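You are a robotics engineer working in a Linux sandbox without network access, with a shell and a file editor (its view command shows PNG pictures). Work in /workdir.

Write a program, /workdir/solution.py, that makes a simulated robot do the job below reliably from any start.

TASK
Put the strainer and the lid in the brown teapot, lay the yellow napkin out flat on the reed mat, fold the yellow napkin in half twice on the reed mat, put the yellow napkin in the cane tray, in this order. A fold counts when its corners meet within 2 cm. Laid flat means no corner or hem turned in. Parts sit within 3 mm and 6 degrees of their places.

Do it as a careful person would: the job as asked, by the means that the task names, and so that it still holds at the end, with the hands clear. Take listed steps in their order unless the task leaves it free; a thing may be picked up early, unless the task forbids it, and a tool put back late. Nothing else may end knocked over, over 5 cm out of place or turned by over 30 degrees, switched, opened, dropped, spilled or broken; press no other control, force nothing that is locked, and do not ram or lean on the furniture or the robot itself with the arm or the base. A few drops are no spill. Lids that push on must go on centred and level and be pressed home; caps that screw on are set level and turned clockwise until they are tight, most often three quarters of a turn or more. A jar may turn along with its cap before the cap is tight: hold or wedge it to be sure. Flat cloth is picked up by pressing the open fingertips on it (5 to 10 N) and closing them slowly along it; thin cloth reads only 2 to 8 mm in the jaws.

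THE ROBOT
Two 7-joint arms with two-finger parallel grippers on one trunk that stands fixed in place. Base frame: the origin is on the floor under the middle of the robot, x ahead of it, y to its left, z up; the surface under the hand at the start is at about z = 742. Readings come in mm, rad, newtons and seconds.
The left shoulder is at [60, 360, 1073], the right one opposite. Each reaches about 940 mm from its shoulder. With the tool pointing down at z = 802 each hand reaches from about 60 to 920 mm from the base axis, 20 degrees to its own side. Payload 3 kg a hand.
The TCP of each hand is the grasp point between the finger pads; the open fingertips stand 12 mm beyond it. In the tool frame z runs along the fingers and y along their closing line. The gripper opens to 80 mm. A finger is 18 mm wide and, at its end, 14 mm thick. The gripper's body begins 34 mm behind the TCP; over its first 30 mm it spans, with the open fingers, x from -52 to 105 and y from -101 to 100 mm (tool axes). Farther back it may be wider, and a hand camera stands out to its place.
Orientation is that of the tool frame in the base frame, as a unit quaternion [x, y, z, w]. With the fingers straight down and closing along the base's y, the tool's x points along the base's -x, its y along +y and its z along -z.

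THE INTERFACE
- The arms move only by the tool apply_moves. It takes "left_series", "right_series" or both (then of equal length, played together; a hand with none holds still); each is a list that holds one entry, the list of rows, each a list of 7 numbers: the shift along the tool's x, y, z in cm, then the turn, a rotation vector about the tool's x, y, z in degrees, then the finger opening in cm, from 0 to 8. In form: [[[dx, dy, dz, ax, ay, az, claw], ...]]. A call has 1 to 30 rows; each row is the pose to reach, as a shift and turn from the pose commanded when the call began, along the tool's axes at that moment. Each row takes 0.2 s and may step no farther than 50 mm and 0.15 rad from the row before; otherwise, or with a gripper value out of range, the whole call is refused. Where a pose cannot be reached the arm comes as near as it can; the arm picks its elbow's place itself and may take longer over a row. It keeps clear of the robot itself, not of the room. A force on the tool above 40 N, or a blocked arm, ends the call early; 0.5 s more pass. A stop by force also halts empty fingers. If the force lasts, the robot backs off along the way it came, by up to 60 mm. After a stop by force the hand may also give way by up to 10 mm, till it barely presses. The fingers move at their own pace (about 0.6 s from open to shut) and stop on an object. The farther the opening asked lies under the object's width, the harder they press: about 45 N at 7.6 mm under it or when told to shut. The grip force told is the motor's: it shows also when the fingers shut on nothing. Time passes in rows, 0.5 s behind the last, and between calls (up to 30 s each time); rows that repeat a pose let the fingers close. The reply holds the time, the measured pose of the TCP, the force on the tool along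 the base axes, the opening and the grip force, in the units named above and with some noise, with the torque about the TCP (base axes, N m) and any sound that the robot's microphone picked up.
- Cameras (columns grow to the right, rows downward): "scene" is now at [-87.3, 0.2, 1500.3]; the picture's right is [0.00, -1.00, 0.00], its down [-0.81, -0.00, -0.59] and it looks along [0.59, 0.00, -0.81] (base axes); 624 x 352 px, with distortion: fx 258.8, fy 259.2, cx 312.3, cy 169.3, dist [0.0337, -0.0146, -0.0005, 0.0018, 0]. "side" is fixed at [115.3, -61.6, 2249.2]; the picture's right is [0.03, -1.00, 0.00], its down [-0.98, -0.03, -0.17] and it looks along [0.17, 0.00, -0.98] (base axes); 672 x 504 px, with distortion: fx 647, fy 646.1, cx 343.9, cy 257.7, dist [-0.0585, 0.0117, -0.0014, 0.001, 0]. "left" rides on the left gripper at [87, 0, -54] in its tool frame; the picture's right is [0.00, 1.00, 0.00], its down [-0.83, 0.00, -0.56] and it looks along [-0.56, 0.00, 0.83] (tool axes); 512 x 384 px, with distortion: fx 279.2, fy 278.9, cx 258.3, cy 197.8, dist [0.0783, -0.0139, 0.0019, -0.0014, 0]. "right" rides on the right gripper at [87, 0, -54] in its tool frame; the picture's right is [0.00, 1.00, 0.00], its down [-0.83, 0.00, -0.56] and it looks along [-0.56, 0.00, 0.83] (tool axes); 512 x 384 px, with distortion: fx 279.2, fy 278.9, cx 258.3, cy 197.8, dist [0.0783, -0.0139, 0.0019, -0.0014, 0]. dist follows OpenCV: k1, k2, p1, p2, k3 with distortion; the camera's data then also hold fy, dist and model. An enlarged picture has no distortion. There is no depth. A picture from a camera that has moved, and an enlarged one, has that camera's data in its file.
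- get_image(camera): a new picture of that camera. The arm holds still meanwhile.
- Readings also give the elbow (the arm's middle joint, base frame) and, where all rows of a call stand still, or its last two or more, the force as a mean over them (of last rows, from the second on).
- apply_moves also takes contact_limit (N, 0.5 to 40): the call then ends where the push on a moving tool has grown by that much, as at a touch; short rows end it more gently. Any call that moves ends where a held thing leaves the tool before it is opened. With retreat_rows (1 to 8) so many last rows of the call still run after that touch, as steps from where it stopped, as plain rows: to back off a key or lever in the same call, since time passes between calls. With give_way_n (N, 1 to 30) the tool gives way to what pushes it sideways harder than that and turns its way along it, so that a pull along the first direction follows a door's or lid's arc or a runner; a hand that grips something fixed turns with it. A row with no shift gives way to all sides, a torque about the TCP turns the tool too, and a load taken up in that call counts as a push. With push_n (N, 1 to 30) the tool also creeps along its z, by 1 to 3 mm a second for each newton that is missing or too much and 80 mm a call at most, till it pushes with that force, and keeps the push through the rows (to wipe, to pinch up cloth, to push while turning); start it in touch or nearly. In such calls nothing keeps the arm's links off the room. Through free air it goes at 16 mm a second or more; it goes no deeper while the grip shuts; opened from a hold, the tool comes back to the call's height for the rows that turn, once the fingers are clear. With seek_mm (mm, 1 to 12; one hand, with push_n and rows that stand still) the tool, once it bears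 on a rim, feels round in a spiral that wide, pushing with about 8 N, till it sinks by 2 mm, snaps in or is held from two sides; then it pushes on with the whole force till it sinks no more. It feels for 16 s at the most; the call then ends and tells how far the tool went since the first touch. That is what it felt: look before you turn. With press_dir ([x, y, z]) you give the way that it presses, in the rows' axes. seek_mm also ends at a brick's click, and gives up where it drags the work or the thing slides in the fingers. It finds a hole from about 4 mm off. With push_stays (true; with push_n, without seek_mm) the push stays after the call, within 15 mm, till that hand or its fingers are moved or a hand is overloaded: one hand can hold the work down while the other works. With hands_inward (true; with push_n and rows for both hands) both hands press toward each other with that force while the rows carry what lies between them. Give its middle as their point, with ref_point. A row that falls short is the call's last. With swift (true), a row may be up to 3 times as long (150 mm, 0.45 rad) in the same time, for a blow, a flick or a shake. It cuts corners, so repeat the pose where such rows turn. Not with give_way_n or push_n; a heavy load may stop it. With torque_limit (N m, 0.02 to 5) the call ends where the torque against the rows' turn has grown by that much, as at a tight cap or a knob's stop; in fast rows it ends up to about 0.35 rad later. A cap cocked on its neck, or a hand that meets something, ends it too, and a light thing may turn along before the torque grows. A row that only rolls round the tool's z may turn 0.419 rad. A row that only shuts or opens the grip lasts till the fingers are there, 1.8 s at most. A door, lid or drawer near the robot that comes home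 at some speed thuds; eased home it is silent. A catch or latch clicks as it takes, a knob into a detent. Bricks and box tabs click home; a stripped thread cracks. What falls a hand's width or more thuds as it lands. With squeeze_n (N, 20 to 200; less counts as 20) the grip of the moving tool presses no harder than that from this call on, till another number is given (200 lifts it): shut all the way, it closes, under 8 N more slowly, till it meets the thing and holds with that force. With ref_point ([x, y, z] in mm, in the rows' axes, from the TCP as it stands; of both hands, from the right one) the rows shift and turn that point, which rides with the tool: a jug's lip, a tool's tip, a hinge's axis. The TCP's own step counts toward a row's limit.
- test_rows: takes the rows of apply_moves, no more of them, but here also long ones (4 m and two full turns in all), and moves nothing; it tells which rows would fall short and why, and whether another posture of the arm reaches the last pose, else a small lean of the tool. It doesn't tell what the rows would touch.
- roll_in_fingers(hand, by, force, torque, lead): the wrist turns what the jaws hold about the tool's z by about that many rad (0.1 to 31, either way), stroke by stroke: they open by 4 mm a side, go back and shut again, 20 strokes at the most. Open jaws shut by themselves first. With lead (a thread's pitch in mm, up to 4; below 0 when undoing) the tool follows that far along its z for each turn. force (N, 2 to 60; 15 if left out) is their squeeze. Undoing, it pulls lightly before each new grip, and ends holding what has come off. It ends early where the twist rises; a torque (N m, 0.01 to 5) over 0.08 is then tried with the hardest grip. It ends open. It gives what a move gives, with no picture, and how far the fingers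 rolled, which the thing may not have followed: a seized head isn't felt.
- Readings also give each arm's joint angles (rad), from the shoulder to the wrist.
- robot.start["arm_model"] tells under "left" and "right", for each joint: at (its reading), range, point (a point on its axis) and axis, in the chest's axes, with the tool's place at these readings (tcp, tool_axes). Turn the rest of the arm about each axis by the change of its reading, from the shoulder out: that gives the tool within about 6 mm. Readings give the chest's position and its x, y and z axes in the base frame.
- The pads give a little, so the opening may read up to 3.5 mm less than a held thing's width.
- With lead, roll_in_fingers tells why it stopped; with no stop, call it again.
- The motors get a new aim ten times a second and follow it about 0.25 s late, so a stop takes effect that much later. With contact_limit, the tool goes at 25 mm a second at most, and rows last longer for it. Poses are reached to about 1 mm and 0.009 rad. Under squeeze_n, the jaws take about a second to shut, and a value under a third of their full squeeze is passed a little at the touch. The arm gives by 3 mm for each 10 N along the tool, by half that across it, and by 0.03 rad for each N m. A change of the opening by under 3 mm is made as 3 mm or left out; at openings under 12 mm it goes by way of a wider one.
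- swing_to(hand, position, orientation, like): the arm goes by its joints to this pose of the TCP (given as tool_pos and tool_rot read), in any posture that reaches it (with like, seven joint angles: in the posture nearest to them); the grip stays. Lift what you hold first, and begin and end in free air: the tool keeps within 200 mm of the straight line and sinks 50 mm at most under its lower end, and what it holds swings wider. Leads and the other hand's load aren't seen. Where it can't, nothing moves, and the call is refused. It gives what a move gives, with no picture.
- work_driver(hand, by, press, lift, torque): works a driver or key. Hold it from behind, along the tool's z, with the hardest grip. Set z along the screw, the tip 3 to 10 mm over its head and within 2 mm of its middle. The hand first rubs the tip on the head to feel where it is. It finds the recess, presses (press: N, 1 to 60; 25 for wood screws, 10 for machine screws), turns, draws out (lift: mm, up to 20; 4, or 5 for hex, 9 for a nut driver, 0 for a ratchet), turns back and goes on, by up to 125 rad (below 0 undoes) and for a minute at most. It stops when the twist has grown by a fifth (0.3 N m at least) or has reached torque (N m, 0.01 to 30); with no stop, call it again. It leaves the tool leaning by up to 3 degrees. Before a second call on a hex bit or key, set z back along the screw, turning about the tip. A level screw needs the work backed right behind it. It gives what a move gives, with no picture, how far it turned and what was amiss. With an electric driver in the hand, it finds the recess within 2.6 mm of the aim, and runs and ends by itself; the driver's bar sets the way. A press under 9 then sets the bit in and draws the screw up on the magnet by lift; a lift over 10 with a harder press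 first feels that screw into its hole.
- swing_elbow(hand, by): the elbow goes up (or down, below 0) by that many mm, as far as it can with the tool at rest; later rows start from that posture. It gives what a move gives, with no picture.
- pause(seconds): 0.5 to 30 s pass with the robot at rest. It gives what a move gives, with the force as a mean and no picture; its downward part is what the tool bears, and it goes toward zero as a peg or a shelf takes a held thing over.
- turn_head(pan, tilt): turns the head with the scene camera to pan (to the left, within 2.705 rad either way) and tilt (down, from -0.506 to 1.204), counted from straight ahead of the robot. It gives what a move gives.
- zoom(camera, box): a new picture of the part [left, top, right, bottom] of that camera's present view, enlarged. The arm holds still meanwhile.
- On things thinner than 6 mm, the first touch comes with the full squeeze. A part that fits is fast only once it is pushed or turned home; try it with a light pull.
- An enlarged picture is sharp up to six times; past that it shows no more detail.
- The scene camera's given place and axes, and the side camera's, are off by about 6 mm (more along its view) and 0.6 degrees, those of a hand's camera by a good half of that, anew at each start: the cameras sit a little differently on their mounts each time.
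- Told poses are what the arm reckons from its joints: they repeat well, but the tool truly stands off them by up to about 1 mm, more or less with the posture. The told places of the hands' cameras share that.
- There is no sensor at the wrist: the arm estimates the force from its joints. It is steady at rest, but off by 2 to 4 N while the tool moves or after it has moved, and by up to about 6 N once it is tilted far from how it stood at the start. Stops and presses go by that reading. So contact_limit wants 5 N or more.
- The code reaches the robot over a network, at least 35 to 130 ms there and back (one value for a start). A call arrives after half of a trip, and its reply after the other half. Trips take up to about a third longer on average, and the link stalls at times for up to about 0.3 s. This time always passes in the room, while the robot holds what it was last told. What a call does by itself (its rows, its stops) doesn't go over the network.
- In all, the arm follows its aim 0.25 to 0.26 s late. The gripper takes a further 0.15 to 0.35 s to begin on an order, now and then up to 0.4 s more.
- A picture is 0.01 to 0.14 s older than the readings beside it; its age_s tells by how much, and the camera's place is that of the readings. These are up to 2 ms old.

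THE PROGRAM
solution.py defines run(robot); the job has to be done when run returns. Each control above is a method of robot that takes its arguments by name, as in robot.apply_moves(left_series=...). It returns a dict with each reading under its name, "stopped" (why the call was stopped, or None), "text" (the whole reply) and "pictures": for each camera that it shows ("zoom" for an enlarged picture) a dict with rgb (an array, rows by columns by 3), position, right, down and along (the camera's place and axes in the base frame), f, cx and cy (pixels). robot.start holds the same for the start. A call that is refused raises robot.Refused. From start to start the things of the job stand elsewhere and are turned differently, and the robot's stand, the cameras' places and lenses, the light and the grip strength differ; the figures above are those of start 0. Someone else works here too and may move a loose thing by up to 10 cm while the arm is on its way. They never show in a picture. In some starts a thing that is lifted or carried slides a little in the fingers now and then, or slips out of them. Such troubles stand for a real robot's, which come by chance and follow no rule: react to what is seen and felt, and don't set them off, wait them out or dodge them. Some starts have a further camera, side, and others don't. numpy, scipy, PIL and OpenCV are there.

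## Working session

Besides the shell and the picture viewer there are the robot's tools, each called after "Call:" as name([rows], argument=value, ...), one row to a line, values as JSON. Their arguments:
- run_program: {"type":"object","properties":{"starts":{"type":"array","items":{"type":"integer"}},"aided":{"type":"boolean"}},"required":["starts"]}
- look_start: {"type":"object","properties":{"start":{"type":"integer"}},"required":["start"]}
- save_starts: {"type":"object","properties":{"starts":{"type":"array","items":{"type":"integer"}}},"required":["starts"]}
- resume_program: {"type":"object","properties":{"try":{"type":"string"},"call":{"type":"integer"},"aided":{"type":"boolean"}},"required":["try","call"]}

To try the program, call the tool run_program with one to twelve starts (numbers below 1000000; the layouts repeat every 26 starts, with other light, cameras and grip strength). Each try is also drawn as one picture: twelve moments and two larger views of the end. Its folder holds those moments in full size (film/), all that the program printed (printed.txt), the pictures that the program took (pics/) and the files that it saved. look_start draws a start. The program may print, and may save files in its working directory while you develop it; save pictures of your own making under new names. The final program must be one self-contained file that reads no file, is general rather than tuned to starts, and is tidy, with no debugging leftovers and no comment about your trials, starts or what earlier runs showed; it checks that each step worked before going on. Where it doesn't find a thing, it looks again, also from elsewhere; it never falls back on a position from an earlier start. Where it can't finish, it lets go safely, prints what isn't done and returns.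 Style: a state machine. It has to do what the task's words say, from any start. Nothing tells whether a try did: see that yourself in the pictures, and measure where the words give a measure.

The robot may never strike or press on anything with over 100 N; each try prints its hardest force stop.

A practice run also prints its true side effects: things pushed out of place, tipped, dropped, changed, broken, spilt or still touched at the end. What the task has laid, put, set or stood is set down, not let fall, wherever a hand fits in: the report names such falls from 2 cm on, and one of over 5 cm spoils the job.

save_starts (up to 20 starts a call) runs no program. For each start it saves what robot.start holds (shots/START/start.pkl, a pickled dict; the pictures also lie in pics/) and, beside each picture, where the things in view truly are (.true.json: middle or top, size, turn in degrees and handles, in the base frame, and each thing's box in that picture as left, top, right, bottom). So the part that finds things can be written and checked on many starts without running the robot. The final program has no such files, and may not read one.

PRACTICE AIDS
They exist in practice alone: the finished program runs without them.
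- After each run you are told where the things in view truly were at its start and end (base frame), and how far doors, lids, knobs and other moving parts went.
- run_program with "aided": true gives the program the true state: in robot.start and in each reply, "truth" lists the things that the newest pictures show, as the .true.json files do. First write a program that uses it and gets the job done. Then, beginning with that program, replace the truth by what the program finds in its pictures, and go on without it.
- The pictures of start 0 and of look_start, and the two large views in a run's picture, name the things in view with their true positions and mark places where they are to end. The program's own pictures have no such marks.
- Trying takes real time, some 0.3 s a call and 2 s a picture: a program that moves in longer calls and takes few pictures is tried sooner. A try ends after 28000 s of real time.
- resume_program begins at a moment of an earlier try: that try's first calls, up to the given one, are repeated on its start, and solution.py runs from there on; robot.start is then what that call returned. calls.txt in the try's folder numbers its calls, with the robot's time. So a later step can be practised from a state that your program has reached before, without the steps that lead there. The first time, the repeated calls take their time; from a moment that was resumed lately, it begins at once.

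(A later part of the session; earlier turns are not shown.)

Call:
run_program(starts=[1041,1043,1046,1047,1049,1051,1052,1053,1055,1057,1058,1059], aided=false)

```text
start 1041: the program ran to its end; ended at 454 s after 204 calls; force stops 1, the hardest at 40 N; side effects: none; picture: runs/088_start1041/film.png
truly, at the start (base frame, mm): teapot strainer middle [743.0, 131.0, 768.0], turned 114.0 degrees; brown teapot lid middle [642.0, 342.0, 756.0], turned 41.0 degrees; yellow napkin middle [364.0, 312.0, 758.0], its own corners [[295.0, 344.0, 741.0], [331.0, 262.0, 741.0], [465.0, 257.0, 747.0], [418.0, 421.0, 742.0]], 27% lying open; reed mat top [465.0, -20.0, 742.0], turned 0.0 degrees; tea tray top [447.0, -370.0, 745.0], turned -90.0 degrees; brown teapot middle [570.0, -370.0, 785.0], turned -90.0 degrees; cane tray middle [447.0, -370.0, 751.0], turned -90.0 degrees
truly, at the end (base frame, mm): teapot strainer middle [576.0, -374.0, 808.0], turned 113.0 degrees; brown teapot lid middle [576.0, -375.0, 846.0], turned 41.0 degrees; yellow napkin middle [394.0, -371.0, 749.0], its own corners [[323.0, -296.0, 758.0], [327.0, -308.0, 747.0], [329.0, -307.0, 746.0], [323.0, -304.0, 757.0]], 26% lying open; reed mat top [465.0, -20.0, 742.0], turned 0.0 degrees; tea tray top [447.0, -370.0, 745.0], turned -90.0 degrees; brown teapot middle [575.0, -372.0, 785.0], turned -89.0 degrees; cane tray middle [447.0, -370.0, 751.0], turned -90.0 degrees
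0 s: survey
19 s: find part
26 s: pick part
35 s: set part on mat
43 s: pick part
54 s: seat part
67 s: check seat
70 s: find part
74 s: pick part
83 s: set part on mat
92 s: pick part
103 s: seat part
115 s: check seat
118 s: spread
122 s: choose hanging
122 s: drag
143 s: spread
147 s: choose hanging
147 s: lay
161 s: spread
169 s: choose hanging
169 s: lay
194 s: spread
206 s: choose hanging
206 s: lay
226 s: spread
231 s: smooth
231 s: tauten
241 s: spread
246 s: smooth
246 s: tauten
255 s: spread
260 s: smooth
260 s: comb
271 s: centre
276 s: spread
280 s: smooth
280 s: iron
291 s: spread
297 s: smooth
297 s: fold once
324 s: check fold
The corners look 7 mm apart.
329 s: turn strip
339 s: check fold
The corners look 7 mm apart.
344 s: fold again
374 s: check fold
The corners look 13 mm apart.
387 s: stow
413 s: check stowed
The corners look 11 mm apart.
422 s: dress
446 s: check stowed
The corners look 13 mm apart.
All steps are done.

start 1043: the program ran to its end; ended at 363 s after 164 calls; force stops 0; side effects: none; picture: runs/088_start1043/film.png
truly, at the start (base frame, mm): teapot strainer middle [745.0, 172.0, 768.0], turned 36.0 degrees; brown teapot lid middle [713.0, 301.0, 756.0], turned 14.0 degrees; yellow napkin middle [530.0, 237.0, 762.0], its own corners [[446.0, 222.0, 744.0], [519.0, 162.0, 741.0], [651.0, 236.0, 741.0], [490.0, 254.0, 777.0]], 23% lying open; reed mat top [615.0, -120.0, 742.0], turned 0.0 degrees; tea tray top [597.0, -470.0, 745.0], turned -90.0 degrees; cane tray middle [597.0, -470.0, 751.0], turned -90.0 degrees; brown teapot middle [720.0, -470.0, 785.0], turned -90.0 degrees
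truly, at the end (base frame, mm): teapot strainer middle [719.0, -473.0, 808.0], turned 35.0 degrees; brown teapot lid middle [719.0, -474.0, 846.0], turned 14.0 degrees; yellow napkin middle [551.0, -463.0, 749.0], its own corners [[627.0, -406.0, 759.0], [621.0, -398.0, 747.0], [626.0, -400.0, 748.0], [625.0, -397.0, 760.0]], 25% lying open; reed mat top [615.0, -120.0, 742.0], turned 0.0 degrees; tea tray top [597.0, -470.0, 745.0], turned -90.0 degrees; brown teapot middle [720.0, -470.0, 785.0], turned -90.0 degrees; cane tray middle [597.0, -470.0, 751.0], turned -90.0 degrees
0 s: survey
19 s: find part
23 s: pick part
32 s: set part on mat
40 s: pick part
52 s: seat part
67 s: check seat
70 s: find part
74 s: pick part
83 s: set part on mat
92 s: pick part
103 s: seat part
116 s: check seat
119 s: spread
123 s: choose hanging
123 s: drag
148 s: spread
151 s: choose hanging
151 s: lay
173 s: spread
180 s: choose hanging
180 s: lay
199 s: spread
204 s: smooth
204 s: tauten
211 s: spread
215 s: smooth
215 s: fold once
247 s: check fold
The corners look 3 mm apart.
251 s: turn strip
260 s: check fold
The corners look 5 mm apart.
267 s: fold again
295 s: check fold
The corners look 17 mm apart.
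306 s: stow
334 s: check stowed
The corners look 13 mm apart.
336 s: dress
356 s: check stowed
The corners look 12 mm apart.
All steps are done.

start 1046: the program ran to its end; ended at 1209 s after 527 calls; force stops 0; side effects: none; picture: runs/088_start1046/film.png
truly, at the start (base frame, mm): teapot strainer middle [755.0, 181.0, 768.0], turned -62.0 degrees; brown teapot lid middle [745.0, 355.0, 756.0], turned 121.0 degrees; yellow napkin middle [556.0, 238.0, 755.0], its own corners [[466.0, 248.0, 747.0], [525.0, 180.0, 742.0], [628.0, 165.0, 747.0], [524.0, 273.0, 757.0]], 25% lying open; reed mat top [615.0, -120.0, 742.0], turned 0.0 degrees; tea tray top [597.0, -470.0, 745.0], turned -90.0 degrees; cane tray middle [597.0, -470.0, 751.0], turned -90.0 degrees; brown teapot middle [720.0, -470.0, 785.0], turned -90.0 degrees
truly, at the end (base frame, mm): teapot strainer middle [721.0, -474.0, 808.0], turned -59.0 degrees; brown teapot lid middle [721.0, -475.0, 846.0], turned 120.0 degrees; yellow napkin middle [575.0, 48.0, 745.0], its own corners [[643.0, 188.0, 752.0], [639.0, 195.0, 741.0], [634.0, -91.0, 743.0], [642.0, -96.0, 759.0]], 48% lying open; reed mat top [615.0, -120.0, 742.0], turned 0.0 degrees; tea tray top [597.0, -470.0, 745.0], turned -90.0 degrees; brown teapot middle [720.0, -471.0, 785.0], turned -90.0 degrees; cane tray middle [597.0, -470.0, 751.0], turned -90.0 degrees
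: lay again
252 s: choose hanging
252 s: lay
271 s: spread
277 s: smooth
277 s: comb
287 s: centre
294 s: spread
298 s: smooth
298 s: iron
307 s: spread
313 s: smooth
313 s: tauten
320 s: spread
324 s: smooth
324 s: fold once
354 s: check fold
The corners look 11 mm apart.
359 s: turn strip
368 s: check fold
The corners look 9 mm apart.
372 s: fold again
395 s: check fold
The corners look 8 mm apart.
402 s: fold again
424 s: check fold
The corners look 6 mm apart.
429 s: fold again
457 s: check fold
The corners look 16 mm apart.
468 s: stow
494 s: check stowed
The corners look 13 mm apart.
497 s: dress
516 s: check stowed
The corners look 22 mm apart.
521 s: start over
538 s: spread
543 s: choose hanging
543 s: peel
569 s: spread
572 s: choose hanging
572 s: peel
598 s: spread
601 s: choose hanging
601 s: lay
619 s: spread
625 s: choose hanging
625 s: lay
646 s: spread
652 s: choose hanging
652 s: lay
676 s: spread
689 s: smooth
689 s: comb
700 s: centre
706 s: spread
711 s: smooth
711 s: iron
721 s: spread
727 s: smooth
727 s: iron
736 s: spread
740 s: smooth
740 s: iron
749 s: spread
754 s: smooth
754 s: comb
763 s: centre
768 s: spread
772 s: smooth
772 s: tauten
781 s: spread
786 s: smooth
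786 s: fold once
808 s: spread
813 s: smooth
813 s: comb
813 s: turn round
824 s: spread
830 s: smooth
830 s: comb
840 s: centre
845 s: spread
849 s: smooth
849 s: iron
860 s: spread
866 s: smooth
866 s: comb
876 s: centre
881 s: spread
885 s: smooth
885 s: lay again
885 s: choose hanging
885 s: lay
904 s: spread
909 s: smooth
909 s: lay again
909 s: choose hanging
909 s: lay
930 s: spread
934 s: smooth
934 s: iron
944 s: spread
950 s: smooth
950 s: iron
959 s: spread
963 s: smooth
963 s: comb
974 s: centre
980 s: spread
985 s: smooth
985 s: iron
995 s: spread
1001 s: smooth
1001 s: tauten
1007 s: spread
1011 s: smooth
1011 s: fold once
1043 s: check fold
The corners look 14 mm apart.
1047 s: turn strip
1057 s: check fold
The corners look 13 mm apart.
1062 s: fold again
1086 s: check fold
The corners look 11 mm apart.
1093 s: fold again
1120 s: check fold
The corners look 12 mm apart.
1129 s: stow
1156 s: check stowed
The corners look 32 mm apart.
1158 s: dress
1167 s: check stowed
The corners look 26 mm apart.
1170 s: dress
1179 s: check stowed
The corners look 28 mm apart.
1182 s: start over
1199 s: spread
1205 s: choose hanging
Stopped: spreading the napkin did not work.
Not done: lay the napkin out flat; fold the napkin in half twice; put the napkin in the tray.

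start 1047: the program ran to its end; ended at 746 s after 355 calls; force stops 0; side effects: none; picture: runs/088_start1047/film.png
truly, at the start (base frame, mm): teapot strainer middle [672.0, 234.0, 768.0], turned -63.0 degrees; brown teapot lid middle [681.0, 424.0, 756.0], turned 13.0 degrees; yellow napkin middle [468.0, 339.0, 760.0], its own corners [[391.0, 335.0, 741.0], [465.0, 270.0, 741.0], [586.0, 335.0, 741.0], [418.0, 376.0, 759.0]], 22% lying open; reed mat top [565.0, -20.0, 742.0], turned 0.0 degrees; tea tray top [547.0, -370.0, 745.0], turned -90.0 degrees; brown teapot middle [670.0, -370.0, 785.0], turned -90.0 degrees; cane tray middle [547.0, -370.0, 751.0], turned -90.0 degrees
truly, at the end (base frame, mm): teapot strainer middle [672.0, -373.0, 808.0], turned -64.0 degrees; brown teapot lid middle [673.0, -372.0, 846.0], turned 10.0 degrees; yellow napkin middle [507.0, -367.0, 750.0], its own corners [[582.0, -300.0, 747.0], [575.0, -311.0, 747.0], [583.0, -296.0, 752.0], [583.0, -308.0, 762.0]], 25% lying open; reed mat top [565.0, -20.0, 742.0], turned 0.0 degrees; tea tray top [547.0, -370.0, 745.0], turned -90.0 degrees; brown teapot middle [670.0, -370.0, 785.0], turned -90.0 degrees; cane tray middle [547.0, -370.0, 751.0], turned -90.0 degrees
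0 s: survey
17 s: find part
21 s: pick part
29 s: set part on mat
37 s: pick part
47 s: seat part
60 s: check seat
63 s: find part
66 s: pick part
75 s: set part on mat
84 s: pick part
95 s: seat part
113 s: put part back
124 s: pick part
134 s: seat part
146 s: check seat
149 s: spread
152 s: choose hanging
152 s: drag
175 s: spread
178 s: choose hanging
178 s: lay
198 s: spread
204 s: choose hanging
204 s: lay
221 s: spread
225 s: smooth
225 s: comb
235 s: centre
242 s: spread
248 s: smooth
248 s: tauten
256 s: spread
261 s: smooth
261 s: fold once
287 s: check fold
The corners look 15 mm apart.
291 s: start over
309 s: spread
312 s: choose hanging
312 s: lay
330 s: spread
333 s: choose hanging
333 s: lay
353 s: spread
361 s: choose hanging
361 s: lay
378 s: spread
382 s: choose hanging
382 s: lay
403 s: spread
413 s: choose hanging
413 s: drag
436 s: spread
439 s: choose hanging
439 s: lay
458 s: spread
462 s: choose hanging
462 s: lay
481 s: spread
487 s: choose hanging
487 s: lay
506 s: spread
512 s: smooth
512 s: tauten
512 s: spread
514 s: smooth
514 s: tauten
524 s: spread
534 s: smooth
534 s: comb
546 s: centre
553 s: spread
557 s: smooth
557 s: comb
567 s: centre
572 s: spread
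577 s: smooth
577 s: iron
587 s: spread
593 s: smooth
593 s: tauten
601 s: spread
605 s: smooth
605 s: fold once
632 s: check fold
The corners look 11 mm apart.
636 s: turn strip
646 s: check fold
The corners look 9 mm apart.
650 s: fold again
682 s: check fold
The corners look 17 mm apart.
690 s: stow
717 s: check stowed
The corners look 14 mm apart.
719 s: dress
739 s: check stowed
The corners look 9 mm apart.
All steps are done.

start 1049: the program ran to its end; ended at 128 s after 89 calls; force stops 0; side effects: none; picture: runs/088_start1049/film.png
truly, at the start (base frame, mm): teapot strainer middle [791.0, 246.0, 768.0], turned -126.0 degrees; brown teapot lid middle [676.0, 387.0, 756.0], turned 84.0 degrees; yellow napkin middle [511.0, 308.0, 761.0], its own corners [[429.0, 308.0, 741.0], [483.0, 249.0, 741.0], [607.0, 260.0, 757.0], [477.0, 340.0, 777.0]], 23% lying open; reed mat top [565.0, -70.0, 742.0], turned 0.0 degrees; tea tray top [547.0, -420.0, 745.0], turned -90.0 degrees; brown teapot middle [670.0, -420.0, 785.0], turned -90.0 degrees; cane tray middle [547.0, -420.0, 751.0], turned -90.0 degrees
truly, at the end (base frame, mm): teapot strainer middle [721.0, -218.0, 769.0], turned -96.0 degrees; brown teapot lid middle [676.0, 387.0, 756.0], turned 84.0 degrees; yellow napkin middle [511.0, 308.0, 761.0], its own corners [[429.0, 308.0, 741.0], [483.0, 249.0, 741.0], [607.0, 260.0, 757.0], [477.0, 340.0, 777.0]], 23% lying open; reed mat top [565.0, -70.0, 742.0], turned 0.0 degrees; tea tray top [547.0, -420.0, 745.0], turned -90.0 degrees; brown teapot middle [670.0, -420.0, 785.0], turned -90.0 degrees; cane tray middle [547.0, -420.0, 751.0], turned -90.0 degrees
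0 s: survey
17 s: find part
21 s: pick part
29 s: set part on mat
36 s: pick part
48 s: seat part
49 s: part slipped
50 s: find part
54 s: pick part
63 s: seat part
66 s: part slipped
66 s: find part
71 s: pick part
81 s: seat part
84 s: part slipped
85 s: find part
90 s: pick part
100 s: seat part
103 s: part slipped
104 s: find part
Stopped: the strainer was not found standing on the table.
Not done: put the strainer in the teapot; put the lid on the teapot; lay the napkin out flat; fold the napkin in half twice; put the napkin in the tray.

start 1051: the program ran to its end; ended at 404 s after 187 calls; force stops 0; side effects: none; picture: runs/088_start1051/film.png
truly, at the start (base frame, mm): teapot strainer middle [730.0, 142.0, 768.0], turned -138.0 degrees; brown teapot lid middle [897.0, 165.0, 756.0], turned -134.0 degrees; yellow napkin middle [552.0, 264.0, 760.0], its own corners [[460.0, 298.0, 741.0], [471.0, 221.0, 741.0], [663.0, 229.0, 741.0], [519.0, 305.0, 763.0]], 23% lying open; reed mat top [615.0, -120.0, 742.0], turned 0.0 degrees; tea tray top [597.0, -470.0, 745.0], turned -90.0 degrees; brown teapot middle [720.0, -470.0, 785.0], turned -90.0 degrees; cane tray middle [597.0, -470.0, 751.0], turned -90.0 degrees
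truly, at the end (base frame, mm): teapot strainer middle [719.0, -473.0, 808.0], turned -139.0 degrees; brown teapot lid middle [718.0, -474.0, 846.0], turned -138.0 degrees; yellow napkin middle [545.0, -465.0, 749.0], its own corners [[607.0, -382.0, 746.0], [608.0, -394.0, 750.0], [604.0, -394.0, 762.0], [608.0, -401.0, 764.0]], 25% lying open; reed mat top [615.0, -120.0, 742.0], turned 0.0 degrees; tea tray top [597.0, -470.0, 745.0], turned -90.0 degrees; brown teapot middle [719.0, -471.0, 785.0], turned -90.0 degrees; cane tray middle [597.0, -470.0, 751.0], turned -90.0 degrees
0 s: survey
18 s: find part
22 s: pick part
30 s: set part on mat
38 s: pick part
48 s: seat part
62 s: check seat
65 s: find part
68 s: pick part
76 s: pick part
79 s: pick part
90 s: set part on mat
98 s: pick part
108 s: seat part
121 s: check seat
124 s: spread
128 s: choose hanging
128 s: drag
149 s: spread
152 s: choose hanging
152 s: lay
171 s: spread
176 s: choose hanging
176 s: lay
200 s: spread
206 s: choose hanging
206 s: lay
233 s: spread
238 s: smooth
238 s: iron
247 s: spread
252 s: smooth
252 s: tauten
260 s: spread
266 s: smooth
266 s: fold once
291 s: check fold
The corners look 10 mm apart.
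295 s: turn strip
305 s: check fold
The corners look 11 mm apart.
309 s: fold again
337 s: check fold
The corners look 13 mm apart.
346 s: stow
373 s: check stowed
The corners look 17 mm apart.
377 s: dress
397 s: check stowed
The corners look 8 mm apart.
All steps are done.

start 1052: the program ran to its end; ended at 90 s after 62 calls; force stops 0; side effects: none; picture: runs/088_start1052/film.png
truly, at the start (base frame, mm): teapot strainer middle [683.0, 409.0, 768.0], turned 153.0 degrees; brown teapot lid middle [635.0, 519.0, 756.0], turned 27.0 degrees; yellow napkin middle [462.0, 452.0, 760.0], its own corners [[375.0, 452.0, 741.0], [428.0, 376.0, 741.0], [565.0, 411.0, 745.0], [427.0, 477.0, 774.0]], 20% lying open; reed mat top [565.0, 80.0, 742.0], turned 0.0 degrees; tea tray top [547.0, -270.0, 745.0], turned -90.0 degrees; brown teapot middle [670.0, -270.0, 785.0], turned -90.0 degrees; cane tray middle [547.0, -270.0, 751.0], turned -90.0 degrees
truly, at the end (base frame, mm): teapot strainer middle [465.0, 11.0, 770.0], turned 30.0 degrees; brown teapot lid middle [635.0, 519.0, 756.0], turned 27.0 degrees; yellow napkin middle [462.0, 452.0, 760.0], its own corners [[375.0, 452.0, 741.0], [428.0, 376.0, 741.0], [565.0, 411.0, 745.0], [427.0, 477.0, 774.0]], 20% lying open; reed mat top [565.0, 80.0, 742.0], turned 0.0 degrees; tea tray top [547.0, -270.0, 745.0], turned -90.0 degrees; brown teapot middle [670.0, -270.0, 785.0], turned -90.0 degrees; cane tray middle [547.0, -270.0, 751.0], turned -90.0 degrees
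0 s: survey
18 s: find part
22 s: pick part
30 s: pick part
33 s: pick part
42 s: set part on mat
43 s: part slipped
44 s: find part
47 s: pick part
56 s: set part on mat
62 s: part slipped
63 s: find part
Stopped: the strainer was not found standing on the table.
Not done: put the strainer in the teapot; put the lid on the teapot; lay the napkin out flat; fold the napkin in half twice; put the napkin in the tray.

start 1053: the program ran to its end; ended at 999 s after 454 calls; force stops 0; side effects: none; picture: runs/088_start1053/film.png
truly, at the start (base frame, mm): teapot strainer middle [784.0, 21.0, 768.0], turned 58.0 degrees; brown teapot lid middle [871.0, 86.0, 756.0], turned -89.0 degrees; yellow napkin middle [630.0, 91.0, 761.0], its own corners [[549.0, 79.0, 744.0], [629.0, 21.0, 741.0], [742.0, 91.0, 741.0], [584.0, 123.0, 755.0]], 21% lying open; reed mat top [665.0, -270.0, 742.0], turned 0.0 degrees; tea tray top [647.0, -620.0, 745.0], turned -90.0 degrees; cane tray middle [647.0, -620.0, 751.0], turned -90.0 degrees; brown teapot middle [770.0, -620.0, 785.0], turned -90.0 degrees
truly, at the end (base frame, mm): teapot strainer middle [770.0, -624.0, 808.0], turned 72.0 degrees; brown teapot lid middle [771.0, -625.0, 846.0], turned -87.0 degrees; yellow napkin middle [598.0, -613.0, 749.0], its own corners [[663.0, -541.0, 746.0], [668.0, -546.0, 751.0], [667.0, -544.0, 760.0], [668.0, -551.0, 760.0]], 26% lying open; reed mat top [665.0, -270.0, 742.0], turned 0.0 degrees; tea tray top [647.0, -620.0, 745.0], turned -90.0 degrees; cane tray middle [647.0, -620.0, 751.0], turned -90.0 degrees; brown teapot middle [770.0, -621.0, 785.0], turned -90.0 degrees; small oil dish middle [712.0, 800.0, 751.0], turned -90.0 degrees
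0 s: survey
19 s: find part
23 s: pick part
35 s: set part on mat
42 s: pick part
55 s: seat part
58 s: part slipped
59 s: find part
64 s: pick part
74 s: seat part
87 s: check seat
90 s: find part
93 s: pick part
110 s: set part on mat
118 s: pick part
131 s: seat part
144 s: check seat
146 s: spread
150 s: choose hanging
150 s: drag
172 s: spread
174 s: choose hanging
174 s: lay
194 s: spread
198 s: choose hanging
198 s: lay
211 s: spread
217 s: choose hanging
217 s: lay
242 s: spread
248 s: choose hanging
248 s: lay
270 s: spread
278 s: smooth
278 s: comb
278 s: turn round
289 s: spread
293 s: smooth
293 s: comb
303 s: centre
309 s: spread
314 s: smooth
314 s: iron
323 s: spread
328 s: smooth
328 s: lay again
328 s: choose hanging
328 s: lay
347 s: spread
351 s: smooth
351 s: comb
351 s: turn round
363 s: spread
368 s: smooth
368 s: comb
378 s: centre
384 s: spread
389 s: smooth
389 s: iron
399 s: spread
406 s: smooth
406 s: fold once
432 s: check fold
The corners look 9 mm apart.
436 s: turn strip
448 s: check fold
The corners look 12 mm apart.
453 s: fold again
484 s: check fold
The corners look 22 mm apart.
490 s: start over
508 s: spread
511 s: choose hanging
511 s: peel
538 s: spread
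541 s: choose hanging
541 s: peel
552 s: spread
555 s: choose hanging
555 s: peel
575 s: spread
579 s: choose hanging
579 s: peel
598 s: spread
600 s: choose hanging
600 s: drag
627 s: spread
629 s: choose hanging
629 s: lay
651 s: spread
656 s: choose hanging
656 s: lay
679 s: spread
683 s: smooth
683 s: comb
683 s: turn round
694 s: spread
699 s: smooth
699 s: comb
709 s: centre
714 s: spread
719 s: smooth
719 s: iron
728 s: spread
734 s: smooth
734 s: comb
734 s: turn round
745 s: spread
752 s: smooth
752 s: comb
760 s: centre
765 s: spread
770 s: smooth
770 s: iron
780 s: spread
786 s: smooth
786 s: comb
795 s: centre
800 s: spread
804 s: smooth
804 s: tauten
814 s: spread
819 s: smooth
819 s: fold once
841 s: spread
846 s: smooth
846 s: fold once
872 s: check fold
The corners look 13 mm apart.
876 s: turn strip
887 s: check fold
The corners look 11 mm apart.
893 s: fold again
899 s: check fold
The corners look 14 mm apart.
906 s: fold again
933 s: check fold
The corners look 14 mm apart.
944 s: stow
971 s: check stowed
The corners look 13 mm apart.
973 s: dress
992 s: check stowed
The corners look 14 mm apart.
All steps are done.

start 1055: the program ran to its end; ended at 1300 s after 545 calls; force stops 0; side effects: none; picture: runs/088_start1055/film.png
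truly, at the start (base frame, mm): teapot strainer middle [894.0, 250.0, 768.0], turned -127.0 degrees; brown teapot lid middle [786.0, 396.0, 756.0], turned 27.0 degrees; yellow napkin middle [539.0, 369.0, 760.0], its own corners [[458.0, 358.0, 743.0], [535.0, 302.0, 741.0], [657.0, 359.0, 741.0], [482.0, 436.0, 783.0]], 23% lying open; reed mat top [615.0, 30.0, 742.0], turned 0.0 degrees; tea tray top [597.0, -320.0, 745.0], turned -90.0 degrees; brown teapot middle [720.0, -320.0, 785.0], turned -90.0 degrees; cane tray middle [597.0, -320.0, 751.0], turned -90.0 degrees
truly, at the end (base frame, mm): teapot strainer middle [720.0, -323.0, 808.0], turned -87.0 degrees; brown teapot lid middle [720.0, -324.0, 846.0], turned 27.0 degrees; yellow napkin middle [549.0, -314.0, 749.0], its own corners [[482.0, -259.0, 747.0], [477.0, -251.0, 751.0], [485.0, -242.0, 759.0], [482.0, -246.0, 749.0]], 25% lying open; reed mat top [615.0, 30.0, 742.0], turned 0.0 degrees; tea tray top [597.0, -320.0, 745.0], turned -90.0 degrees; cane tray middle [597.0, -320.0, 751.0], turned -90.0 degrees; brown teapot middle [720.0, -320.0, 785.0], turned -90.0 degrees
ck fold
The corners look 8 mm apart.
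290 s: turn strip
299 s: check fold
The corners look 8 mm apart.
304 s: fold again
330 s: check fold
The corners look 13 mm apart.
341 s: stow
367 s: check stowed
The corners look 19 mm apart.
374 s: dress
393 s: check stowed
The corners look 23 mm apart.
398 s: dress
417 s: check stowed
The corners look 23 mm apart.
422 s: start over
440 s: spread
447 s: choose hanging
447 s: lay
470 s: spread
476 s: choose hanging
476 s: lay
494 s: spread
498 s: smooth
498 s: comb
506 s: centre
512 s: spread
516 s: smooth
516 s: iron
525 s: spread
529 s: smooth
529 s: comb
538 s: centre
543 s: spread
548 s: smooth
548 s: iron
556 s: spread
561 s: smooth
561 s: lay again
561 s: choose hanging
561 s: lay
581 s: spread
586 s: smooth
586 s: comb
595 s: centre
600 s: spread
605 s: smooth
605 s: comb
613 s: centre
618 s: spread
623 s: smooth
623 s: comb
632 s: centre
636 s: spread
641 s: smooth
641 s: comb
650 s: centre
654 s: spread
659 s: smooth
659 s: lay again
659 s: choose hanging
659 s: lay
680 s: spread
684 s: smooth
684 s: iron
693 s: spread
698 s: smooth
698 s: iron
706 s: spread
711 s: smooth
711 s: lay again
711 s: choose hanging
711 s: lay
732 s: spread
738 s: smooth
738 s: comb
747 s: centre
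752 s: spread
757 s: smooth
757 s: fold once
786 s: check fold
The corners look 5 mm apart.
791 s: turn strip
800 s: check fold
The corners look 5 mm apart.
805 s: fold again
827 s: check fold
The corners look 7 mm apart.
834 s: fold again
861 s: check fold
The corners look 26 mm apart.
866 s: start over
894 s: spread
897 s: choose hanging
897 s: peel
916 s: spread
918 s: choose hanging
918 s: peel
944 s: spread
946 s: choose hanging
946 s: lay
964 s: spread
968 s: choose hanging
968 s: lay
992 s: spread
998 s: smooth
998 s: comb
1007 s: centre
1013 s: spread
1018 s: smooth
1018 s: comb
1028 s: centre
1033 s: spread
1037 s: smooth
1037 s: iron
1047 s: spread
1052 s: smooth
1052 s: fold once
1074 s: spread
1078 s: smooth
1078 s: iron
1088 s: spread
1095 s: smooth
1095 s: fold once
1121 s: check fold
The corners look 10 mm apart.
1125 s: turn strip
1135 s: check fold
The corners look 10 mm apart.
1140 s: fold again
1167 s: check fold
The corners look 8 mm apart.
1175 s: fold again
1198 s: check fold
The corners look 14 mm apart.
1203 s: fold again
1230 s: check fold
The corners look 16 mm apart.
1241 s: stow
1267 s: check stowed
The corners look 15 mm apart.
1273 s: dress
1292 s: check stowed
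The corners look 13 mm apart.
All steps are done.

start 1057: the program ran to its end; ended at 981 s after 456 calls; force stops 0; side effects: none; picture: runs/088_start1057/film.png
truly, at the start (base frame, mm): teapot strainer middle [840.0, 156.0, 768.0], turned 125.0 degrees; brown teapot lid middle [722.0, 272.0, 756.0], turned -92.0 degrees; yellow napkin middle [511.0, 239.0, 760.0], its own corners [[427.0, 237.0, 746.0], [500.0, 171.0, 741.0], [630.0, 228.0, 743.0], [469.0, 287.0, 769.0]], 21% lying open; reed mat top [615.0, -120.0, 742.0], turned 0.0 degrees; tea tray top [597.0, -470.0, 745.0], turned -90.0 degrees
truly, at the end (base frame, mm): teapot strainer middle [721.0, -473.0, 808.0], turned 124.0 degrees; brown teapot lid middle [722.0, -474.0, 846.0], turned -92.0 degrees; yellow napkin middle [570.0, 145.0, 750.0], its own corners [[634.0, 199.0, 742.0], [614.0, 78.0, 742.0], [639.0, 217.0, 741.0], [618.0, 194.0, 740.0]], 27% lying open; reed mat top [615.0, -120.0, 742.0], turned 0.0 degrees; tea tray top [597.0, -470.0, 745.0], turned -90.0 degrees; brown teapot middle [720.0, -470.0, 785.0], turned -90.0 degrees; cane tray middle [597.0, -470.0, 751.0], turned -90.0 degrees
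0 s: survey
19 s: find part
23 s: pick part
35 s: set part on mat
43 s: pick part
55 s: seat part
68 s: check seat
71 s: find part
75 s: pick part
83 s: set part on mat
91 s: pick part
101 s: seat part
114 s: check seat
117 s: spread
120 s: choose hanging
120 s: drag
143 s: spread
146 s: choose hanging
146 s: lay
164 s: spread
167 s: choose hanging
167 s: lay
187 s: spread
191 s: choose hanging
191 s: lay
208 s: spread
212 s: choose hanging
212 s: lay
230 s: spread
237 s: choose hanging
237 s: lay
259 s: spread
266 s: choose hanging
266 s: lay
284 s: spread
292 s: choose hanging
292 s: drag
314 s: spread
321 s: choose hanging
321 s: lay
343 s: spread
347 s: choose hanging
347 s: lay
369 s: spread
375 s: smooth
375 s: comb
384 s: centre
390 s: spread
394 s: smooth
394 s: iron
403 s: spread
407 s: smooth
407 s: tauten
416 s: spread
422 s: smooth
422 s: fold once
448 s: check fold
The corners look 18 mm apart.
453 s: start over
476 s: spread
479 s: choose hanging
479 s: lay
501 s: spread
508 s: choose hanging
508 s: lay
529 s: spread
538 s: smooth
538 s: comb
548 s: centre
554 s: spread
558 s: smooth
558 s: tauten
565 s: spread
569 s: smooth
569 s: fold once
596 s: check fold
The corners look 20 mm apart.
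600 s: start over
621 s: spread
623 s: choose hanging
623 s: lay
642 s: spread
646 s: choose hanging
646 s: peel
670 s: spread
676 s: choose hanging
676 s: peel
707 s: spread
710 s: choose hanging
710 s: lay
732 s: spread
738 s: choose hanging
738 s: lay
759 s: spread
766 s: choose hanging
766 s: lay
785 s: spread
789 s: smooth
789 s: tauten
789 s: spread
791 s: smooth
791 s: tauten
791 s: spread
792 s: smooth
792 s: lay again
792 s: choose hanging
792 s: lay
813 s: spread
822 s: smooth
822 s: comb
832 s: centre
838 s: spread
843 s: smooth
843 s: iron
850 s: spread
855 s: smooth
855 s: tauten
861 s: spread
866 s: smooth
866 s: fold once
895 s: check fold
The corners look 17 mm apart.
900 s: turn strip
910 s: check fold
The corners look 15 mm apart.
914 s: fold again
946 s: check fold
The corners look 30 mm apart.
952 s: start over
974 s: spread
978 s: choose hanging
Stopped: spreading the napkin did not work.
Not done: lay the napkin out flat; fold the napkin in half twice; put the napkin in the tray.

start 1058: the program ran to its end; ended at 1146 s after 485 calls; force stops 2, the hardest at 40 N; side effects: none; picture: runs/088_start1058/film.png
truly, at the start (base frame, mm): teapot strainer middle [759.0, 250.0, 768.0], turned 72.0 degrees; brown teapot lid middle [660.0, 250.0, 756.0], turned -90.0 degrees; yellow napkin middle [458.0, 217.0, 758.0], its own corners [[371.0, 232.0, 741.0], [421.0, 166.0, 741.0], [544.0, 161.0, 741.0], [455.0, 262.0, 795.0]], 22% lying open; reed mat top [565.0, -120.0, 742.0], turned 0.0 degrees; tea tray top [547.0, -470.0, 745.0], turned -90.0 degrees; brown teapot middle [670.0, -470.0, 785.0], turned -90.0 degrees; cane tray middle [547.0, -470.0, 751.0], turned -90.0 degrees
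truly, at the end (base frame, mm): teapot strainer middle [670.0, -474.0, 808.0], turned 71.0 degrees; brown teapot lid middle [671.0, -474.0, 846.0], turned -90.0 degrees; yellow napkin middle [555.0, 107.0, 746.0], its own corners [[628.0, -30.0, 744.0], [625.0, -25.0, 743.0], [622.0, 180.0, 741.0], [604.0, 243.0, 754.0]], 42% lying open; reed mat top [565.0, -120.0, 742.0], turned 0.0 degrees; tea tray top [547.0, -470.0, 745.0], turned -90.0 degrees; brown teapot middle [670.0, -471.0, 785.0], turned -90.0 degrees; cane tray middle [547.0, -470.0, 751.0], turned -90.0 degrees
 s: choose hanging
144 s: lay
163 s: spread
170 s: choose hanging
170 s: lay
195 s: spread
205 s: choose hanging
205 s: lay
231 s: spread
237 s: choose hanging
237 s: lay
258 s: spread
266 s: smooth
266 s: iron
274 s: spread
279 s: smooth
279 s: fold once
310 s: check fold
The corners look 11 mm apart.
315 s: turn strip
325 s: check fold
The corners look 10 mm apart.
329 s: fold again
362 s: check fold
The corners look 15 mm apart.
371 s: stow
399 s: check stowed
The corners look 15 mm apart.
402 s: dress
421 s: check stowed
The corners look 20 mm apart.
426 s: start over
444 s: spread
447 s: choose hanging
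447 s: lay
458 s: spread
462 s: choose hanging
462 s: lay
483 s: spread
487 s: smooth
487 s: comb
498 s: centre
504 s: spread
508 s: smooth
508 s: iron
519 s: spread
525 s: smooth
525 s: fold once
547 s: spread
551 s: smooth
551 s: iron
562 s: spread
568 s: smooth
568 s: iron
578 s: spread
584 s: smooth
584 s: lay again
584 s: choose hanging
584 s: lay
603 s: spread
607 s: smooth
607 s: comb
617 s: centre
622 s: spread
627 s: smooth
627 s: comb
637 s: centre
643 s: spread
648 s: smooth
648 s: iron
658 s: spread
664 s: smooth
664 s: iron
674 s: spread
680 s: smooth
680 s: lay again
680 s: choose hanging
680 s: lay
699 s: spread
704 s: smooth
704 s: comb
715 s: centre
722 s: spread
726 s: smooth
726 s: iron
735 s: spread
740 s: smooth
740 s: iron
750 s: spread
756 s: smooth
756 s: comb
766 s: centre
772 s: spread
776 s: smooth
776 s: iron
787 s: spread
792 s: smooth
792 s: comb
803 s: centre
808 s: spread
813 s: smooth
813 s: lay again
813 s: choose hanging
813 s: lay
836 s: spread
843 s: smooth
843 s: iron
854 s: spread
862 s: smooth
862 s: comb
872 s: centre
878 s: spread
883 s: smooth
883 s: comb
893 s: centre
898 s: spread
903 s: smooth
903 s: iron
914 s: spread
919 s: smooth
919 s: tauten
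926 s: spread
930 s: smooth
930 s: fold once
952 s: spread
957 s: smooth
957 s: fold once
988 s: check fold
The corners look 17 mm apart.
993 s: turn strip
1002 s: check fold
The corners look 18 mm apart.
1007 s: fold again
1022 s: check fold
The corners look 18 mm apart.
1030 s: fold again
1058 s: check fold
The corners look 16 mm apart.
1066 s: fold again
1076 s: check fold
The corners look 21 mm apart.
1084 s: fold again
1109 s: check fold
The napkin does not lie folded.
1117 s: start over
1140 s: spread
1143 s: choose hanging
Stopped: spreading the napkin did not work.
Not done: lay the napkin out flat; fold the napkin in half twice; put the napkin in the tray.

start 1059: the program ran to its end; ended at 398 s after 184 calls; force stops 0; side effects: none; picture: runs/088_start1059/film.png
truly, at the start (base frame, mm): teapot strainer middle [642.0, 240.0, 768.0], turned 169.0 degrees; brown teapot lid middle [660.0, 365.0, 756.0], turned 9.0 degrees; yellow napkin middle [391.0, 274.0, 759.0], its own corners [[310.0, 309.0, 741.0], [348.0, 226.0, 741.0], [507.0, 197.0, 741.0], [362.0, 329.0, 777.0]], 27% lying open; reed mat top [465.0, -70.0, 742.0], turned 0.0 degrees; tea tray top [447.0, -420.0, 745.0], turned -90.0 degrees; brown teapot middle [570.0, -420.0, 785.0], turned -90.0 degrees; cane tray middle [447.0, -420.0, 751.0], turned -90.0 degrees
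truly, at the end (base frame, mm): teapot strainer middle [571.0, -422.0, 808.0], turned 170.0 degrees; brown teapot lid middle [571.0, -424.0, 846.0], turned 9.0 degrees; yellow napkin middle [401.0, -414.0, 749.0], its own corners [[479.0, -350.0, 755.0], [471.0, -365.0, 760.0], [467.0, -343.0, 746.0], [473.0, -348.0, 746.0]], 26% lying open; reed mat top [465.0, -70.0, 742.0], turned 0.0 degrees; tea tray top [447.0, -420.0, 745.0], turned -90.0 degrees; brown teapot middle [571.0, -420.0, 785.0], turned -90.0 degrees; cane tray middle [447.0, -420.0, 751.0], turned -90.0 degrees
0 s: survey
18 s: find part
21 s: pick part
29 s: set part on mat
37 s: pick part
47 s: seat part
60 s: check seat
63 s: find part
66 s: pick part
75 s: set part on mat
84 s: pick part
95 s: seat part
107 s: check seat
110 s: spread
113 s: choose hanging
113 s: drag
138 s: spread
140 s: choose hanging
140 s: lay
162 s: spread
166 s: smooth
166 s: comb
176 s: centre
182 s: spread
186 s: smooth
186 s: iron
196 s: spread
200 s: smooth
200 s: lay again
200 s: choose hanging
200 s: lay
223 s: spread
231 s: smooth
231 s: tauten
240 s: spread
247 s: smooth
247 s: iron
256 s: spread
260 s: smooth
260 s: fold once
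285 s: check fold
The corners look 7 mm apart.
290 s: turn strip
300 s: check fold
The corners look 6 mm apart.
304 s: fold again
332 s: check fold
The corners look 9 mm apart.
341 s: stow
369 s: check stowed
The corners look 23 mm apart.
372 s: dress
391 s: check stowed
The corners look 18 mm apart.
All steps are done.
```

```bash
cd /workdir; for d in runs/088_*; do echo "== $d $(stat -c %y $d/printed.txt | cut -c12-19)"; grep -i "fold\|stow\|dress\|corners\|start over\|done\|Stopped\|slipped\|Error" $d/printed.txt | grep -v "check fold\|check stowed" | sed 's/The corners look //; s/ mm apart.//; s/ s: /:/' | tr '\n' ';' | cut -c1-700; echo; done
```

```text
== runs/088_start1041 15:41:35
297:fold once;7;7;344:fold again;13;387:stow;11;422:dress;13;All steps are done.;

== runs/088_start1043 15:38:29
215:fold once;3;5;267:fold again;17;306:stow;13;336:dress;12;All steps are done.;

== runs/088_start1046 16:16:52
324:fold once;11;9;372:fold again;8;402:fold again;6;429:fold again;16;468:stow;13;497:dress;22;521:start over;786:fold once;1011:fold once;14;13;1062:fold again;11;1093:fold again;12;1129:stow;32;1158:dress;26;1170:dress;28;1182:start over;Stopped: spreading the napkin did not work.;Not done: lay the napkin out flat; fold the napkin in half twice; put the napkin in the tray.;

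== runs/088_start1047 15:56:35
261:fold once;15;291:start over;605:fold once;11;9;650:fold again;17;690:stow;14;719:dress;9;All steps are done.;

== runs/088_start1049 15:23:53
49:part slipped;66:part slipped;84:part slipped;103:part slipped;Stopped: the strainer was not found standing on the table.;Not done: put the strainer in the teapot; put the lid on the teapot; lay the napkin out flat; fold the napkin in half twice; put the napkin in the tray.;

== runs/088_start1051 15:41:15
266:fold once;10;11;309:fold again;13;346:stow;17;377:dress;8;All steps are done.;

== runs/088_start1052 15:23:02
43:part slipped;62:part slipped;Stopped: the strainer was not found standing on the table.;Not done: put the strainer in the teapot; put the lid on the teapot; lay the napkin out flat; fold the napkin in half twice; put the napkin in the tray.;

== runs/088_start1053 16:05:45
58:part slipped;406:fold once;9;12;453:fold again;22;490:start over;819:fold once;846:fold once;13;11;893:fold again;14;906:fold again;14;944:stow;13;973:dress;14;All steps are done.;

== runs/088_start1055 16:18:36
55:part slipped;259:fold once;8;8;304:fold again;13;341:stow;19;374:dress;23;398:dress;23;422:start over;757:fold once;5;5;805:fold again;7;834:fold again;26;866:start over;1052:fold once;1095:fold once;10;10;1140:fold again;8;1175:fold again;14;1203:fold again;16;1241:stow;15;1273:dress;13;All steps are done.;

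== runs/088_start1057 16:12:35
422:fold once;18;453:start over;569:fold once;20;600:start over;866:fold once;17;15;914:fold again;30;952:start over;Stopped: spreading the napkin did not work.;Not done: lay the napkin out flat; fold the napkin in half twice; put the napkin in the tray.;

== runs/088_start1058 16:11:25
279:fold once;11;10;329:fold again;15;371:stow;15;402:dress;20;426:start over;525:fold once;930:fold once;957:fold once;17;18;1007:fold again;18;1030:fold again;16;1066:fold again;21;1084:fold again;The napkin does not lie folded.;1117:start over;Stopped: spreading the napkin did not work.;Not done: lay the napkin out flat; fold the napkin in half twice; put the napkin in the tray.;

== runs/088_start1059 15:39:43
260:fold once;7;6;304:fold again;9;341:stow;23;372:dress;18;All steps are done.;
```

```bash
cd /workdir; ls runs | tail -14; cat runs/088_start1049/printed.txt | head -60; echo ------; cat runs/088_start1052/printed.txt | head -60
```

```text
087_start241
087_start243
088_start1041
088_start1043
088_start1046
088_start1047
088_start1049
088_start1051
088_start1052
088_start1053
088_start1055
088_start1057
088_start1058
088_start1059
0 s: survey
17 s: find part
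21 s: pick part
29 s: set part on mat
36 s: pick part
48 s: seat part
49 s: part slipped
50 s: find part
54 s: pick part
63 s: seat part
66 s: part slipped
66 s: find part
71 s: pick part
81 s: seat part
84 s: part slipped
85 s: find part
90 s: pick part
100 s: seat part
103 s: part slipped
104 s: find part
Stopped: the strainer was not found standing on the table.
Not done: put the strainer in the teapot; put the lid on the teapot; lay the napkin out flat; fold the napkin in half twice; put the napkin in the tray.
------
0 s: survey
18 s: find part
22 s: pick part
30 s: pick part
33 s: pick part
42 s: set part on mat
43 s: part slipped
44 s: find part
47 s: pick part
56 s: set part on mat
62 s: part slipped
63 s: find part
Stopped: the strainer was not found standing on the table.
Not done: put the strainer in the teapot; put the lid on the teapot; lay the napkin out flat; fold the napkin in half twice; put the napkin in the tray.
```

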